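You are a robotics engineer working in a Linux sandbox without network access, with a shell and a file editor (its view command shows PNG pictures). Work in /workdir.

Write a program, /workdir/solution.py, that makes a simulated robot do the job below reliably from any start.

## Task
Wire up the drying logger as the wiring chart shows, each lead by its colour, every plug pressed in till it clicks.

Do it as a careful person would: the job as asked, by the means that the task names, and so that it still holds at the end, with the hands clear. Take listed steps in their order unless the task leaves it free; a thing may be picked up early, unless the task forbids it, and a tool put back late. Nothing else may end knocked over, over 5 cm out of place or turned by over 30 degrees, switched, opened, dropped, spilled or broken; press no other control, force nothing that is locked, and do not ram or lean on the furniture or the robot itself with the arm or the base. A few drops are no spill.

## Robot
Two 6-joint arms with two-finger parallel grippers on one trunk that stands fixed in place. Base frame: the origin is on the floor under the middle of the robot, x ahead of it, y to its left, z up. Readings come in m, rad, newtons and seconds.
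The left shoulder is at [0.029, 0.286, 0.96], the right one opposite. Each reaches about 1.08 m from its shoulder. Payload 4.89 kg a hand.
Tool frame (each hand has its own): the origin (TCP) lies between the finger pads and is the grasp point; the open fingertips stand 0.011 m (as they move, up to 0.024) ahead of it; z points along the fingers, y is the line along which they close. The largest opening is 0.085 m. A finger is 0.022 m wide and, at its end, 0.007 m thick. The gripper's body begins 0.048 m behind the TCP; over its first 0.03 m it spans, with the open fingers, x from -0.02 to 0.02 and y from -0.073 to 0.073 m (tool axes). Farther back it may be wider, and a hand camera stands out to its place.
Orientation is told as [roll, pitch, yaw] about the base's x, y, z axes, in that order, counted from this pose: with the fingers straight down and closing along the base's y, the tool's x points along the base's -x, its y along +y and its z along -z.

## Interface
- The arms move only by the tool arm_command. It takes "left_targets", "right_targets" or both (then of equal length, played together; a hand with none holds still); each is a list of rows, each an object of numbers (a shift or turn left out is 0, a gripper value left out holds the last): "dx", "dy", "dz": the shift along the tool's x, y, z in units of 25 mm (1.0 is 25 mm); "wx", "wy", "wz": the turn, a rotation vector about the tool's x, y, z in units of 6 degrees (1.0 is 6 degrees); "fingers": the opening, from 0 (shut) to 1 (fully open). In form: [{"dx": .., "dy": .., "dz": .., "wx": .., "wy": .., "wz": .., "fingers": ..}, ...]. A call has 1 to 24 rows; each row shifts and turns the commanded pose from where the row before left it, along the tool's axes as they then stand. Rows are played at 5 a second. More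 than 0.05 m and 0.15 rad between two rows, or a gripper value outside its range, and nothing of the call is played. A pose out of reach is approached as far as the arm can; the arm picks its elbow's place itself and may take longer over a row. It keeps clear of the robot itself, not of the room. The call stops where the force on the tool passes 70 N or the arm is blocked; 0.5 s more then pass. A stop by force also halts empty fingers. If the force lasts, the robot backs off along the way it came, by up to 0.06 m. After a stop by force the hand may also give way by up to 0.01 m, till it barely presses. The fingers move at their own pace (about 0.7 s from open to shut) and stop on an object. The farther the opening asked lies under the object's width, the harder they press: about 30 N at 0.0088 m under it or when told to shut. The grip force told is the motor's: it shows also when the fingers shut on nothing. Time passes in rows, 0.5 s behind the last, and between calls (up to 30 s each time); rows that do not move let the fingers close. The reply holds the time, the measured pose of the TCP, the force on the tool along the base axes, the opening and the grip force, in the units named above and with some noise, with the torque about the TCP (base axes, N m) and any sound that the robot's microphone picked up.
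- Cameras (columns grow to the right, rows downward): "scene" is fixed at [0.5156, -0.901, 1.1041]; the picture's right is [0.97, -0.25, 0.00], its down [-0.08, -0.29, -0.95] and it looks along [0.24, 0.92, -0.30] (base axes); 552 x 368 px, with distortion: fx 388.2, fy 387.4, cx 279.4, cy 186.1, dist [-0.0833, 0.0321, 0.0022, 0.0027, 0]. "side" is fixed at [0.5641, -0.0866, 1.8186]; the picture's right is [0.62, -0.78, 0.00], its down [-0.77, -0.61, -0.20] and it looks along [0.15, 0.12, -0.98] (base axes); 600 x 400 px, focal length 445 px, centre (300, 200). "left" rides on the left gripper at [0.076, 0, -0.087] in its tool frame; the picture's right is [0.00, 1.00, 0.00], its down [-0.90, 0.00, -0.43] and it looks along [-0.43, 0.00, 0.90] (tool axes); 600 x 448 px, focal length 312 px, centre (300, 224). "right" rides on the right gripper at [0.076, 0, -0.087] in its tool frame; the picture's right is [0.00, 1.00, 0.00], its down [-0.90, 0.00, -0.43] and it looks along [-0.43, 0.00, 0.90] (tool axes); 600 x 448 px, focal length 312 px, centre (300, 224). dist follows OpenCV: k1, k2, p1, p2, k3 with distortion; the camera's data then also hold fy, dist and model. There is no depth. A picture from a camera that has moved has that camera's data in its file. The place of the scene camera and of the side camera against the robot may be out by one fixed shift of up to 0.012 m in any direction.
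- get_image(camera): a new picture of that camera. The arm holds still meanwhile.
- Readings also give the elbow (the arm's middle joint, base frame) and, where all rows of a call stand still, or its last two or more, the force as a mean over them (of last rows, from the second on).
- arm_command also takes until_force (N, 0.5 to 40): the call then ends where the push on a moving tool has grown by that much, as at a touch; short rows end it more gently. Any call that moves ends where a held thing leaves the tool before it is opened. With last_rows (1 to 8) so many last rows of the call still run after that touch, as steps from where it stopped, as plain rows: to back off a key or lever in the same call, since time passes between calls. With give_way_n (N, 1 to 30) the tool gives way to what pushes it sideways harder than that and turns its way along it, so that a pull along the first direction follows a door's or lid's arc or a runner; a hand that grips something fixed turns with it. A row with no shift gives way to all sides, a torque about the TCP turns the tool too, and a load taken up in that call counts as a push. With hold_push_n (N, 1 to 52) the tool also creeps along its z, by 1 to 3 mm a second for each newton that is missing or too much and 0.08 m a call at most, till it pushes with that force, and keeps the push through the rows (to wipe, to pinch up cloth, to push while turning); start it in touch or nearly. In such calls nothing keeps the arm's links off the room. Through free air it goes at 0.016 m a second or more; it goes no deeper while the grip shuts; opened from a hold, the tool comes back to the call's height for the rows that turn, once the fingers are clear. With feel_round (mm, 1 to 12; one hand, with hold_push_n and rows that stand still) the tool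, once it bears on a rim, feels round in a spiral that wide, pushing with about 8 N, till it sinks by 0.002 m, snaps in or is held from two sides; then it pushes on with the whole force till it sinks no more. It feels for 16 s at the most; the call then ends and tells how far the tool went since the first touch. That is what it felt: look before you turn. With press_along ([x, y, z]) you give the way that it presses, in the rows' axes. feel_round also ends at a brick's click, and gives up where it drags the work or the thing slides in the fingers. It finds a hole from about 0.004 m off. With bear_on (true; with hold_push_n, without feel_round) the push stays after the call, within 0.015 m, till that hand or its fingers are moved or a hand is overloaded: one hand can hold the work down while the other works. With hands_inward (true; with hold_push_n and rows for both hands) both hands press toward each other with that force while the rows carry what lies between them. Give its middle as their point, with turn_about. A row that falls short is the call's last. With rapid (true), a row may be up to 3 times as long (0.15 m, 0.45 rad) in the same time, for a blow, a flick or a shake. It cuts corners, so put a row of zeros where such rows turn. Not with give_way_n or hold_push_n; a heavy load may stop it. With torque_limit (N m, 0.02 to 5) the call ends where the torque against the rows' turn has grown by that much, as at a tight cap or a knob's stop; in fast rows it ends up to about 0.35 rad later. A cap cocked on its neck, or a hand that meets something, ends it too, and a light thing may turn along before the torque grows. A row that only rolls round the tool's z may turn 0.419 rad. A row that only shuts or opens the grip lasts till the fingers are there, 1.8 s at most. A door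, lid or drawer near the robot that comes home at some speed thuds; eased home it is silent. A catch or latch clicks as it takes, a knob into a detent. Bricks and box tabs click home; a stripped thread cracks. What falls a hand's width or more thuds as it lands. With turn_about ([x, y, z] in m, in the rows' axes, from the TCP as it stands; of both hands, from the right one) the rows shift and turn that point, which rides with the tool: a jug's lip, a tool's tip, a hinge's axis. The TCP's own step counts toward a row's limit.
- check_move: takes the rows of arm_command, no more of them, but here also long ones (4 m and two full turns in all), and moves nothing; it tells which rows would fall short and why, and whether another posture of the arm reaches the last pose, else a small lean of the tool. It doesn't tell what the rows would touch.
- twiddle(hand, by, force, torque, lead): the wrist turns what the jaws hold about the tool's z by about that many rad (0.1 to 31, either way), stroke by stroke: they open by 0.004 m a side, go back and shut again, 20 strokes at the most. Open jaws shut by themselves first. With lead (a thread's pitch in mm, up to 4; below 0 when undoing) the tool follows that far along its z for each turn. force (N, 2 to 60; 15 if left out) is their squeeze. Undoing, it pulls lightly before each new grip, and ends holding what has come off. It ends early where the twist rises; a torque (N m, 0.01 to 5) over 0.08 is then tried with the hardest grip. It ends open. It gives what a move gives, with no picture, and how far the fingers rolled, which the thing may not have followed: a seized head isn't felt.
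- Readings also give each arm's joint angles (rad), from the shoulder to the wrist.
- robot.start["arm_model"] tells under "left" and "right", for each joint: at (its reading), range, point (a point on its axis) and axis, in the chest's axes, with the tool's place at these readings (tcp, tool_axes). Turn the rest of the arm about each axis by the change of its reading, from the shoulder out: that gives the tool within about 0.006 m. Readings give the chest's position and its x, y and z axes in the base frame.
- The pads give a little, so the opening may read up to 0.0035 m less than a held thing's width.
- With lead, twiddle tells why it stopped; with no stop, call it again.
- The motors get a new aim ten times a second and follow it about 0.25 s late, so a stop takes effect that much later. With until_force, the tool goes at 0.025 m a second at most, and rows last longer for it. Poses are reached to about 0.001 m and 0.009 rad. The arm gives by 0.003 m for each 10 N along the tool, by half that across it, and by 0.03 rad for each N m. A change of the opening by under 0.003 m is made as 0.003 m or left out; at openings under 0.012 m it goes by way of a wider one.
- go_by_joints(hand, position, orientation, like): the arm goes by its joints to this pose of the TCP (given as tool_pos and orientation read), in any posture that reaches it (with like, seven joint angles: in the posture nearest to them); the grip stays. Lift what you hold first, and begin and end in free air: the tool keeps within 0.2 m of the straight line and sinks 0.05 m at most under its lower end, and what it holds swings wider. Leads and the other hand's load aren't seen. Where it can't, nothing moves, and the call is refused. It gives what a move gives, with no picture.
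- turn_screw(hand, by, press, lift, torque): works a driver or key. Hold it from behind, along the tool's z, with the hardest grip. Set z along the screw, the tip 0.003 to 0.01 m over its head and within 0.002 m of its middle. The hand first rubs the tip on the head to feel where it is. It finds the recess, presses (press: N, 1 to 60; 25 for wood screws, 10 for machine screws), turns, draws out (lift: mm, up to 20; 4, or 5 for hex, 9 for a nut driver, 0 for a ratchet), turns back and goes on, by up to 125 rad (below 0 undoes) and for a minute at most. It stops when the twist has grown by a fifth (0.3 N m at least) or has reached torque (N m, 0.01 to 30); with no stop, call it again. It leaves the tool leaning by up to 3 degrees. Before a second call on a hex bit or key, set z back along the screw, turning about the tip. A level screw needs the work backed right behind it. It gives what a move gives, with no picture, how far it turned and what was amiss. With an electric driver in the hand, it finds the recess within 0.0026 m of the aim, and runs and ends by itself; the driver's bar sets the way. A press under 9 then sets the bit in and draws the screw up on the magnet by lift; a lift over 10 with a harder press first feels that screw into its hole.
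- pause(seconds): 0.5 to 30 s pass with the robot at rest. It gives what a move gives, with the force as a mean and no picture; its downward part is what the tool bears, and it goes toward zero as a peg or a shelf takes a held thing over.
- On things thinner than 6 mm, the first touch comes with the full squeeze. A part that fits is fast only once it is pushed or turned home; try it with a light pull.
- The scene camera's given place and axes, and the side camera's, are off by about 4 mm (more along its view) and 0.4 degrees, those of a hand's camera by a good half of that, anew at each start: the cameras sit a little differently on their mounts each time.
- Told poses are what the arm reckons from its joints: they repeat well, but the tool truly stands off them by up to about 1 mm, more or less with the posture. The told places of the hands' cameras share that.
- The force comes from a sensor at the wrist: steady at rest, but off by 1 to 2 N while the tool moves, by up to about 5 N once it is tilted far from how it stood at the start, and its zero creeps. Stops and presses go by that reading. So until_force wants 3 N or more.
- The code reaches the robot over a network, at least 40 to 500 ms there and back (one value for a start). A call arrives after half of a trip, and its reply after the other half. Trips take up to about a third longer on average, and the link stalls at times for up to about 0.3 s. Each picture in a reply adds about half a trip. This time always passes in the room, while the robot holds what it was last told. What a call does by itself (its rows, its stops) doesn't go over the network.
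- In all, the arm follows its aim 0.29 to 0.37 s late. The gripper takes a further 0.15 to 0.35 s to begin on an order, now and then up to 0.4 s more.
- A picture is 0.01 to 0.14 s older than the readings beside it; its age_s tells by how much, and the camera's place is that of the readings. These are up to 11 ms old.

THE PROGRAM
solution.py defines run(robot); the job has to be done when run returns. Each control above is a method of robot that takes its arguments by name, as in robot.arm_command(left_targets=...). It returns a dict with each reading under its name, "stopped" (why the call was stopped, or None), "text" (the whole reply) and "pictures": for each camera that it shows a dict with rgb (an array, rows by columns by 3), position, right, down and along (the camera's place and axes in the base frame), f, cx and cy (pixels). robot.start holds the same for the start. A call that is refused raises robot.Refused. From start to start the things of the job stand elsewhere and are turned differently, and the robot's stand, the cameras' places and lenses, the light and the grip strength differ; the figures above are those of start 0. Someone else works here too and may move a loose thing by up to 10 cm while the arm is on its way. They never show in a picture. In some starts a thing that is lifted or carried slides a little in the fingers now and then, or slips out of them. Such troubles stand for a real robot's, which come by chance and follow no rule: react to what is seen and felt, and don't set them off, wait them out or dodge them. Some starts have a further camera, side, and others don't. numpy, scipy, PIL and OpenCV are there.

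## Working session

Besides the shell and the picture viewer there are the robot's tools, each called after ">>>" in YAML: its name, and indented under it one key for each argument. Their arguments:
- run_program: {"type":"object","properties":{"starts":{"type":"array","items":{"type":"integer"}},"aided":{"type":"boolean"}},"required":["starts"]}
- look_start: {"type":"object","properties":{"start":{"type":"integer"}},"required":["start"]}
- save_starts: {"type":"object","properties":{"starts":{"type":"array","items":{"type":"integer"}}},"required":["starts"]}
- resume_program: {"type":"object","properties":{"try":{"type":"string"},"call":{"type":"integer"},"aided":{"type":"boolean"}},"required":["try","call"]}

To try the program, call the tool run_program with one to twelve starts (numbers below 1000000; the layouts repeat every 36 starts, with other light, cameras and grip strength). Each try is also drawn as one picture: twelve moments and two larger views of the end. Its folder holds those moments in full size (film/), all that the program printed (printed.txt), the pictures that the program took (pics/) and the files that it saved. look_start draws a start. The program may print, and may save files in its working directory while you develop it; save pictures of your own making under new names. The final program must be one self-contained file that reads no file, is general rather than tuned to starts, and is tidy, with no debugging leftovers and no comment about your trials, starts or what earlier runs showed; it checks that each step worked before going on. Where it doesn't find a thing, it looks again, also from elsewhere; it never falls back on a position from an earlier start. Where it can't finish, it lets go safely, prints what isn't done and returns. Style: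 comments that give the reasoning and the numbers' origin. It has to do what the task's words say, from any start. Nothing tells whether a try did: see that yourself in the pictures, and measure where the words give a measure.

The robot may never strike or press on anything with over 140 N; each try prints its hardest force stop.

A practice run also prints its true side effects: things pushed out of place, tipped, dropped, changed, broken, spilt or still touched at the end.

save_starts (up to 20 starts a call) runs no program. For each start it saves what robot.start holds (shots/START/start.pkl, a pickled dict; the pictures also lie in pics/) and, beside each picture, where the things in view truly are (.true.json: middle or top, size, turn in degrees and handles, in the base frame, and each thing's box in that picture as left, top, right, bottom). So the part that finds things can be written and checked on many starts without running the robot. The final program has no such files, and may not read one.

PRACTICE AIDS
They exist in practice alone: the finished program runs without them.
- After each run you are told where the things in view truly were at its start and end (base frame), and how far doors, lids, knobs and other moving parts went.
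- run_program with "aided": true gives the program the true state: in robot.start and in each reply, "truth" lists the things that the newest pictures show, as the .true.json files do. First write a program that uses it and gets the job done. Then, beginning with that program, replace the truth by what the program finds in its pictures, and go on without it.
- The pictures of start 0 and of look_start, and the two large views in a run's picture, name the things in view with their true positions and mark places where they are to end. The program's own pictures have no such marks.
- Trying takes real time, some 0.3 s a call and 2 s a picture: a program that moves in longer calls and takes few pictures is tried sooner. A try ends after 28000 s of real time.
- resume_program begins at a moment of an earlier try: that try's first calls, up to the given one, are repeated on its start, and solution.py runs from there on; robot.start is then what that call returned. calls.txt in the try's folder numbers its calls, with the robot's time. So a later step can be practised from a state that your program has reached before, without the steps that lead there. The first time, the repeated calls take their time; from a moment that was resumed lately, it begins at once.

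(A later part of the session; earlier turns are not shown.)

```bash
cd /workdir && cat src/g_job.py | head -420
```

```text
# ---------------------------------------------------------------- the job

# The wiring chart: the sockets of each lead, the left one first.
CHART = {'green': ('BOOK', 'IN 1'), 'blue': ('AIR', 'IN 4'), 'white': ('IN 3', 'DRIP'),
         'yellow': ('OUT 1', 'FAN'), 'red': ('OUT 2', 'ALARM')}
LEAN = deg(45)
CORNER = np.array([-0.011, 0., 0.0235])
FINGERTIP = np.array([0., 0., 0.0235])
GRIP_BACK = 0.007
PICK_OPENING = 0.024
SAFE = 0.2
HANG = 0.45


class Trouble(Exception):
    """A step did not work."""


class Job:
    def __init__(self, robot):
        self.robot, self.arms, self.board = robot, Arms(robot), Board()
        self.held, self.seated, self.wired = {}, set(), []
        self.tries = dict.fromkeys(COLOURS, 0)

    # ---- moving

    def fits_room(self, posture):
        x, y, z = (posture.centres[1:] - self.board.pose[:3]).T
        r = posture.radii[1:]
        beside = (x + r > -0.42) & (np.abs(y + 0.022) + r > 0.58)
        table = (x + r > -0.3) & (z - r < 0.002)
        modules = (x + r > 0.03) & (z - r < 0.12)
        return posture.reachable() and not (beside | table | modules).any()

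    def can(self, hand, *aims):
        return all(self.fits_room(Posture(hand, aim)) for aim in aims)

    def move(self, *legs, **options):
        if not self.arms.go(*legs, **options):
            raise Trouble(f"a move was stopped: {self.arms.reading['stopped']}")
        self.check_grips()

    def check_grips(self):
        for hand in self.held:
            if not self.holds_plug(hand):
                raise Trouble(f'the {hand} hand has no plug')

    def holds_plug(self, hand):
        return 0.0105 < self.arms.opening(hand) < 0.0145

    def travel(self, goals, **options):
        """Goes up, across and down: both hands at once where they keep apart, else in turn."""
        def legs(hands):
            height = self.board.table + SAFE
            return [{h: raised(aims[h], max(height - aims[h][2], 0)) for h in hands} for aims in (self.arms.aim, goals)
                    ] + [{h: goals[h] for h in hands}]

        def gap(route):
            steps = self.arms.path(route)[1:]
            return min([0.02] + [Posture('left', s['left']).gap(Posture('right', s['right'])) for s in steps])

        route = legs(goals)
        if gap(route) < 0.02:
            route = max([route] + [sum((legs([h]) for h in order), []) for order in itertools.permutations(goals)], key=gap)
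            if gap(route) < 0:
                raise Trouble("the arms are in each other's way")
        self.move(*route, **options)

    def parking(self, hand):
        s = SIDE[hand]
        return np.r_[self.board.pose[:3] + [-0.11, 0.42 * s - 0.022, 0.45], deg(10) * s, deg(20), deg(120) * s]

    def make_way(self, goal, hand):
        """Takes one hand to a goal while the other goes out of its way."""
        self.travel({hand: goal, OTHER[hand]: self.parking(OTHER[hand])}, fingers=PICK_OPENING)

    # ---- looking

    def look(self, hand):
        picture = self.robot.get_image(camera=hand)['pictures'][hand]
        return View(hand, picture, self.arms.pose(hand), self.board.mount[hand])

    def survey(self):
        def both(x, y, z, azimuth, lean, roll):
            return {hand: np.array([x, y * s, z, deg(azimuth) * s, deg(lean), deg(roll) * s]) for hand, s in SIDE.items()}

        views = []
        for aim in [(0.73, 0.22, 1.05, 0, 0, 0), (0.83, 0.28, 0.93, 0, 0, 0), (0.80, 0.13, 0.93, -20, 25, 0),
                    (0.80, 0.16, 0.87, 0, 45, 0)]:
            self.move(both(*aim), fingers=PICK_OPENING)
            views += [self.look(hand) for hand in SIDE]
        self.move(both(0.76, 0.2, 0.95, 0, 45, 0), both(0.76, 0.2, 0.95, 5, 45, 180), both(0.80, 0.14, 0.85, 0, 45, 180))
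        views += [self.look(hand) for hand in SIDE]
        self.board.locate(views[:4])
        for view in views:
            self.board.add(view, 0.009)
        self.board.fit()
        log('board', self.board.pose, self.board.mount)

    def overview(self, colours):
        views = []
        for ahead, aside in ((-0.165, 0.22), (-0.11, 0.33), (-0.13, 0.13)):
            self.travel({hand: np.r_[self.board.pose[:3] + [ahead, aside * s - 0.03, 0.29], 0, 0, 0]
                         for hand, s in SIDE.items()}, fingers=PICK_OPENING)
            views += [self.look(hand) for hand in SIDE]
            self.table = Table(views, self.board, colours)
            if all(len(plugs) == 2 for plugs in self.table.plugs.values()):
                break

    def sight(self, hand, plug, reach):
        table = Table([self.look(hand)], self.board, [plug.colour])
        for seen in sorted(table.plugs[plug.colour], key=lambda p: np.linalg.norm(p.centre - plug.centre)):
            if np.linalg.norm(seen.centre - plug.centre) < reach:
                seen.crowding = table.crowding(seen, (-0.013, 0))
                return seen
        raise Trouble(f'a {plug.colour} plug is not where it was')

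    # ---- planning grips

    def slant_aim(self, hand, plug):
        corner = np.r_[plug.centre[:2], self.board.table] - GRIP_BACK * heading(plug.azimuth)
        return aim_at(corner, plug.azimuth, LEAN, np.pi * SIDE[hand], CORNER)

    def slant_grip(self, hand, plug, slack=6):
        for off in sorted(range(-slack, slack + 1, 2), key=abs):
            aim = self.slant_aim(hand, plug.turned(deg(off)))
            if self.can(hand, aim, raised(aim, 0.07)):
                return aim
        return None

    def top_grip(self, hand, plug, goal):
        """Aims that take a plug from straight above and put it down at a goal, or None."""
        options = []
        for flip in range(-2, 3):
            aims = [aim_at(np.r_[p.centre[:2], self.board.table + 0.002], 0, 0,
                           flip * np.pi - plug.azimuth - wrap(p.azimuth - plug.azimuth), FINGERTIP) for p in (plug, goal)]
            if all(self.can(hand, aim, raised(aim, 0.07)) for aim in aims):
                options.append(aims)
        return min(options, key=lambda aims: abs(aims[0][5]) + abs(aims[1][5]), default=None)

    def staging_place(self, mover, taker, plug, partner):
        options = []
        for dx, dy, azimuth in itertools.product(span(0.08, 0.02), span(0.2, 0.02), deg(span(40, 10))):
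            goal = Plug(plug.colour, plug.centre + [dx, dy, 0], azimuth)
            apart = (goal.centre - partner)[1] * SIDE[taker]
            if -0.19 < goal.centre[0] - self.board.pose[0] < -0.08 and 0.05 < apart < 0.22:
                options.append((np.hypot(dx, dy) / 0.1 + abs(wrap(azimuth - plug.azimuth)) / deg(30), goal))
        for _, goal in sorted(options, key=lambda option: option[0]):
            if (self.clutter(goal, 0.025) < 8 and self.top_grip(mover, plug, goal)
                    and all(self.slant_grip(taker, goal.turned(deg(off)), 0) is not None for off in (-12, 12))):
                return goal
        return None

    def clutter(self, plug, reach):
        points = plug.points(span(reach + 0.005, CELL), span(reach, CELL))
        return sum(self.table.at(mask, points).sum() for colour, mask in self.table.masks.items() if colour != plug.colour)

    def free_places(self, colour):
        """Where a lead is laid down: its left and its right plug, in easy reach of both hands."""
        def pair(y):
            return {hand: Plug(colour, self.board.pose[:3] + [-0.12, y + 0.085 * s, AXIS_HEIGHT], 0) for hand, s in SIDE.items()}
        return pair(min(span(0.12, 0.02) - self.board.pose[1],
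                        key=lambda y: sum(self.clutter(p, 0.04) for p in pair(y).values()) + 300 * abs(y)))

    # ---- handling

    def close_up(self, hand, plug):
        """The aim from which a hand looks at a plug: a feasible slant, drawn back and up."""
        aim = self.slant_grip(hand, plug, 90)
        if aim is None:
            raise Trouble(f'a {plug.colour} plug is out of reach')
        return raised(aim, 0.06) - np.r_[0.07 * heading(aim[3]), 0, 0, 0]

    def take_from_above(self, hand, plug, goal):
        """Grips a plug from straight above; gives the aim that puts it down at the goal."""
        aims = self.top_grip(hand, plug, goal)
        if aims is None:
            raise Trouble(f'a {plug.colour} plug is out of reach')
        # The camera rides 76 mm along the tool's x; from here it sees the plug clear of the fingers.
        watch = raised(aims[0], 0.08) - np.r_[0.035 * axes_of(aims[0])[:, 0], 0, 0, 0]
        if OTHER[hand] in self.held:
            self.travel({hand: watch}, fingers=PICK_OPENING)
        else:
            self.make_way(watch, hand)
        take, put = self.top_grip(hand, self.sight(hand, plug, 0.025), goal) or aims
        self.move({hand: raised(take, 0.015)}, pace=0.025)
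        self.arms.go({hand: take}, pace=0.003, until_force=5)
        self.close(hand, FINGERTIP)
        return put

    def close(self, hand, tip):
        self.arms.grip([hand], 0)
        log('  width', self.arms.opening(hand))
        if not self.holds_plug(hand):
            self.arms.grip([hand], PICK_OPENING)
            raise Trouble(f'the {hand} hand missed its plug')
        self.held[hand] = tip

    def set_down(self, aims, *legs):
        self.move(*legs, {hand: raised(aim, 0.018) for hand, aim in aims.items()}, pace=0.02)
        for hand, aim in aims.items():
            self.arms.go({hand: raised(aim, 0.001)}, pace=0.003, until_force=5)
        self.let_go(list(aims))
        self.move({hand: raised(aim, 0.07) for hand, aim in aims.items()}, pace=0.02)

    def let_go(self, hands):
        self.arms.grip(hands, PICK_OPENING)
        for hand in hands:
            self.held.pop(hand, None)
            self.seated.discard(hand)

    def shift(self, hand, plug, goal):
        log('shift', hand, plug, '->', goal)
        put = self.take_from_above(hand, plug, goal)
        self.set_down({hand: put}, {hand: raised(self.arms.aim[hand], 0.018)})

    def lay_out(self, hand, put, side):
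        """Lifts a lead by one plug till it hangs free and lays it down as a U, the pins ahead."""
        def at(ahead, aside, height):
            return {hand: put + [ahead, -side * aside, height, 0, 0, 0]}
        self.move({hand: raised(self.arms.aim[hand], self.board.table + HANG - self.arms.aim[hand][2])}, pace=0.025)
        self.move(at(0.05, 0.11, HANG), pace=0.025)
        self.robot.pause(seconds=1.5)
        self.show('hang')
        self.set_down({hand: put}, at(0.04, 0.11, 0.40), at(-0.05, 0.11, 0.33), at(-0.13, 0.11, 0.24), at(-0.13, 0, 0.14))

    def pick(self, hand, plug):
        arms = self.arms
        aim = self.slant_grip(hand, plug)
        self.move({hand: raised(aim, 0.02)}, pace=0.025)
        arms.go({hand: raised(aim, 0.004)}, pace=0.004, until_force=6)
        arms.nudge(hand, [0, 0, -0.009], pace=0.001, until_force=4)
        floor = arms.point(hand, CORNER)[2]
        log('pick', hand, plug, 'floor', floor - self.board.table, arms.force(hand))
        floor = np.clip(floor, self.board.table - 0.001, self.board.table + 0.002)
        arms.go({hand: raised(aim, floor - self.board.table + 0.0006)})
        place, axes = arms.pose(hand)
        way = axes.T @ heading(plug.azimuth) * [1, 0, 1]
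        centre = axes.T @ (np.r_[plug.centre[:2], floor + AXIS_HEIGHT] - place) * [1, 0, 1]
        self.close(hand, centre + TIP * way / np.linalg.norm(way))
        self.move({hand: raised(aim, 0.03)}, pace=0.012)

    def make_room(self, hand, plug, aims, apart):
        """Moves the hand that holds a plug so far aside that the other has room for its aims."""
        other, s, now = OTHER[hand], SIDE[hand], self.arms.aim[hand]
        postures = [Posture(other, raised(aim, height)) for aim in aims for height in (0, 0.06, 0.12, 0.18)]
        corner = now[:3] + axes_of(now) @ CORNER
        options = [] if apart else [(0, now)]
        for dx, dy, azimuth, roll in itertools.product((-0.04, 0, 0.04), np.arange(0, 0.25, 0.02), deg(span(45, 15)),
                                                       deg([180, 160, 140])):
            place = np.r_[corner[:2] + [dx, dy * s], self.board.table + 0.035]
            if apart < np.linalg.norm(place - plug.centre) < 0.31 and place[0] < self.board.pose[0] - 0.07:
                cost = np.hypot(dx, dy) / 0.1 + abs(azimuth - now[3]) + (np.pi - roll) + 0.01
                options.append((cost, aim_at(place, azimuth, LEAN, roll * s, CORNER)))
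        for cost, aim in sorted(options, key=lambda option: option[0]):
            posture = Posture(hand, aim)
            if self.fits_room(posture) and all(posture.gap(p) > (0.03 if cost else 0.015) for p in postures):
                if cost:
                    log('make room', hand, aim - now)
                    self.move({hand: aim}, pace=0.015)
                return cost > 0
        raise Trouble('the hands have no room side by side')

    def take_both(self, pair, first, staging):
        second = OTHER[first]
        if staging:
            self.shift(second, pair[first], staging)
            pair[first] = staging
        self.make_way(self.close_up(first, pair[first]), first)
        plug = self.sight(first, pair[first], 0.025)
        if self.slant_grip(first, plug) is None or plug.crowding > 25:
            raise Trouble(f'a {plug.colour} plug lies badly')
        self.pick(first, plug)
        plug, seen = pair[second], False
        for _ in range(6):
            # Pulling the first plug aside turns the second one's pin outward, which suits its hand.
            turned_in = seen and self.slant_grip(second, plug) is None
            apart = np.linalg.norm(self.arms.point(first, CORNER) - plug.centre) + 0.03 if turned_in else 0
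            watch = self.close_up(second, plug)
            moved = self.make_room(first, plug, [watch, self.slant_grip(second, plug, 90)], apart)
            if seen and not moved:
                break
            if seen:
                self.move({second: watch})
            else:
                self.travel({second: watch})
            plug, seen = self.sight(second, plug, 0.08), True
        if moved or plug.crowding > 25:
            raise Trouble(f'a {plug.colour} plug lies badly')
        self.pick(second, plug)

    def turning_aims(self, middle):
        x, z = self.board.pose[0], self.board.table + SAFE
        ready = {h: np.array([x - 0.12, middle + 0.12 * s, z, 0, LEAN, deg(140) * s]) for h, s in SIDE.items()}
        rolled = {h: np.array([x - 0.1, middle + 0.14 * s, z, deg(-10) * s, LEAN, 0]) for h, s in SIDE.items()}
        return ready, rolled

    def over(self, hand, place):
        return aim_at(place, deg(-10) * SIDE[hand], LEAN, 0, self.held[hand])

    def carry(self, sockets):
        up = {h: np.r_[aim[:2], self.board.table + SAFE, aim[3:]] for h, aim in self.arms.aim.items()}
        self.move(up, *self.turning_aims(np.mean([s[1] for s in sockets.values()])),
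                  {h: self.over(h, socket + 0.08 * UP) for h, socket in sockets.items()}, pace=0.025)
        for hand in SIDE:
            ring = find_ring(self.look(hand), sockets[hand], 0.004)
            log('ring', hand, None if ring is None else (ring - sockets[hand]) * 1000)
            if ring is not None:
                sockets[hand] = ring
        self.move({h: self.over(h, socket + 0.014 * UP) for h, socket in sockets.items()}, pace=0.02)

    def insert(self, hand, socket):
        arms = self.arms
        frame = turn(UP, arms.aim[hand][3])

        def push(length, force):
            arms.nudge(hand, -length * UP, until_force=force)
            self.check_grips()
            log('  push', force, (arms.point(hand, self.held[hand]) - socket) * 1000, arms.force(hand), arms.reading.get('heard'))
            return (socket - arms.point(hand, self.held[hand]))[2]

        for ahead, aside in [(0, 0), (2, 0), (-2, 0), (0, 1.5), (0, -1.5), (4, 0), (-4, 0), (6, 0), (-6, 0)]:
            self.move({hand: self.over(hand, socket + frame @ [ahead, aside, 5] / 1000)}, pace=0.005)
            self.spy(hand, socket)
            depth = push(0.024, 9)
            for force in (22, 40):
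                if depth > 0.003 and not arms.snapped():
                    depth = push(0.046, force)
            if arms.snapped():
                self.seated.add(hand)
                return
            self.move({hand: raised(arms.aim[hand], depth + 0.005)}, pace=0.005)
        raise Trouble('a plug did not go in')

    def wire(self, colour, *plan):
        self.take_both(*plan)
        sockets = {hand: self.board.socket(name) for hand, name in zip(SIDE, CHART[colour])}
        self.carry(sockets)
        for hand in SIDE:
            self.insert(hand, sockets[hand])
        self.let_go(list(SIDE))
        self.wired.append(colour)
        self.back_off(SIDE)

    def back_off(self, hands):
        back = {h: self.arms.aim[h] - np.r_[0.06 * axes_of(self.arms.aim[h])[:, 2], 0, 0, 0] for h in hands}
        self.move(back, pace=0.012)
        self.move({h: aim + [-0.08, 0, 0.1, 0, 0, 0] for h, aim in back.items()}, pace=0.025)

    def untangle(self, plug, partner):
        side = 'left' if partner is None or plug.offset(partner.centre)[1] < 0 else 'right'
        hand = 'left' if plug.centre[1] > 0 else 'right'
        log('untangle', hand, plug, side)
        put = self.take_from_above(hand, plug, self.free_places(plug.colour)[side])
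        self.lay_out(hand, put, SIDE[side])

    def recover(self, colour):
        """Puts whatever the hands still hold back on the table."""
        arms = self.arms
        empty = [hand for hand in self.held if not self.holds_plug(hand)]
        if empty:
            self.let_go(empty)
        for hand in list(self.seated):
            self.move({hand: raised(arms.aim[hand], 0.05)}, pace=0.005)
            self.seated.discard(hand)
        places = self.free_places(colour)
        if len(self.held) == 2:
            up = {h: np.r_[aim[:2], self.board.table + SAFE, aim[3:]] for h, aim in arms.aim.items()}
            ready, rolled = self.turning_aims(np.mean([aim[1] for aim in up.values()]))
            puts = {hand: self.slant_aim(hand, places[hand]) for hand in SIDE}
            self.set_down(puts, up, *([rolled] if abs(up['left'][5]) < deg(90) else []), ready,
                          {hand: put + [-0.1, 0, 0.15, 0, 0, 0] for hand, put in puts.items()})
        for hand in list(self.held):
            self.travel({OTHER[hand]: self.parking(OTHER[hand])})
            put = self.slant_aim(hand, places[hand])
            if arms.aim[hand][4] == 0:
                self.set_down({hand: np.r_[arms.aim[hand][:2], self.board.table + 0.0255, arms.aim[hand][3:]]})
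            else:
                self.lay_out(hand, put, SIDE[hand])

    def plan(self, colour):
        """How a lead can be wired as it lies: its plugs, the first hand, a place to shift to."""
        table, plugs = self.table, self.table.plugs[colour]
        if len(plugs) < 2 or table.unbroken(colour) < 0.35 or any(table.crowding(p, (-0.013, 0)) > 15 for p in plugs):
            return None
        pair = dict(zip(SIDE, sorted(plugs, key=lambda plug: -plug.centre[1])))
        if any(abs(plug.azimuth) > deg(60) for plug in plugs):
            return None
        middle = np.mean([plug.centre[1] for plug in plugs])
        far = 'right' if middle > 0 else 'left'
        for first in (far, OTHER[far]) if abs(middle) < 0.08 else (far,):
            if self.slant_grip(first, pair[first], 2) is not None:
                return pair, first, None
        staging = self.staging_place(OTHER[far], far, pair[far], pair[OTHER[far]].centre)
        return staging and (pair, far, staging)

    def step(self):
        loose = [colour for colour in COLOURS if colour not in self.wired]
        self.overview(loose)
        table = self.table
        plans = {colour: self.plan(colour) for colour in loose}
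        log('plans', {c: (table.plugs[c], table.unbroken(c), p and p[1:]) for c, p in plans.items()})
        ready = [colour for colour in loose if plans[colour]]
        try:
            if ready:
                colour = min(ready, key=lambda c: 0.2 * self.tries[c] + 0.1 * bool(plans[c][2]) + abs(table.plugs[c][0].centre[1]))
                self.tries[colour] += 1
                self.wire(colour, *plans[colour])
            else:
                plug = min((p for c in loose for p in table.plugs[c]),
                           key=lambda p: table.crowding(p, (-0.012, 0.012)) + 40 * (self.tries[p.colour] - table.unbroken(p.colour)))
                colour = plug.colour
                self.tries[colour] += 1
                self.untangle(plug, next((p for p in table.plugs[colour] if p is not plug), None))
        except Trouble as trouble:
            log('TROUBLE', colour, trouble)
            self.show('trouble')
            for _ in range(4):
```

```bash
cd /workdir && cat src/g_job.py | tail -n +421; cat dev/aided.py
```

```text
                try:
                    self.recover(colour)
                    break
                except Trouble as trouble:
                    log('TROUBLE again', trouble)

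    def do(self):
        self.survey()
        for _ in range(14):
            if len(self.wired) < len(CHART):
                self.step()
        self.travel({hand: self.parking(hand) for hand in SIDE})

import pickle, traceback, time
np.set_printoptions(precision=4, suppress=True, linewidth=250)
_LOG = open('log.txt', 'w')
def log(*a): print(*a, file=_LOG, flush=True)
Plug.__repr__ = lambda p: f'{p.colour[0]}({p.centre[0]:.4f},{p.centre[1]:.4f})@{np.degrees(p.azimuth):.0f}'
def as_plug(t): return Plug(t['name'][:-5], np.array(t['centre']) - 0.002 * heading(deg(t['yaw'] + 90)), wrap(deg(t['yaw'] + 90)))
class Spy:
    def __init__(self, robot): self.r = robot; self.n = 0; self.start = robot.start; self.Refused = robot.Refused; self.last = {}
    def __getattr__(self, name):
        def f(**k):
            self.n += 1
            r = getattr(self.r, name)(**k)
            if name == 'get_image': self.last = r
            elif (r['stopped'] and 'until_force' not in k) or r.get('heard'): log(f'   [{self.n}] {r.get("clock")} stopped', r['stopped'], 'heard', r.get('heard'), r['left_gripper_width'], r['right_gripper_width'])
            return r
        return f
class Dev(Job):
    records = []
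    def truth(self): return [t for t in self.robot.last.get('truth', []) if 'plug' in t['name']]
    def look(self, hand):
        v = super().look(hand)
        self.records.append((self.robot.n, hand, self.robot.last['pictures'][hand], self.arms.pose(hand), self.robot.last.get('truth'), dict(self.held)))
        for h in self.held:
            tip = self.arms.point(h, self.held[h]); axes = self.arms.pose(h)[1]
            way = axes @ np.array([.7071, 0, .7071])
            if self.truth():
                t = min(self.truth(), key=lambda t: np.linalg.norm(t['centre'] - tip + 0.026 * way))
                d = t['centre'] - tip + 0.026 * way
                if h == hand: log(f'   [{self.robot.n}] inhand', h, 'along %.1f across %.1f side %.1f' % (1000 * d @ way, 1000 * d @ np.cross(axes[:, 1], way), 1000 * d @ axes[:, 1]), 'tilt', t['tilt'], t['yaw'])
        return v
    def sight(self, hand, plug, reach):
        p = super().sight(hand, plug, reach)
        e = ''
        if self.truth():
            t = min(map(as_plug, self.truth()), key=lambda t: np.linalg.norm(t.centre - p.centre))
            e = np.round(t.offset(p.centre) * 1000, 1), round(np.degrees(wrap(p.azimuth - t.azimuth))), t.centre[2]
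        log(f'   [{self.robot.n}] sight', hand, p, 'crowd %.0f' % p.crowding, 'score %.2f/%.2f' % (p.score / p.level, p.level), 'err', e)
        return p
    def spy(self, hand, socket):
        self.look(hand); log('  at', (self.arms.point(hand, self.held[hand]) - socket) * 1000, self.arms.force(hand))
    def step(self):
        log(f'--- step at call {self.robot.n}, clock', self.arms.reading['clock']); super().step()
    def show(self, name):
        cam = 'side' if 'side' in self.robot.start['pictures'] else 'scene'
        r = self.robot.get_image(camera=cam)
        cv2.imwrite(f's{self.robot.n:03d}_{name}.png', r['pictures'][cam]['rgb'][..., ::-1])
def run(robot):
    j = Dev(Spy(robot))
    try:
        j.do()
    except Exception:
        log(traceback.format_exc())
    log('wired', j.wired, j.tries); print('wired', j.wired, j.tries)
    j.show('end')
    pickle.dump((j.board.pose, j.board.mount, j.records), open('records.pkl', 'wb'))
```

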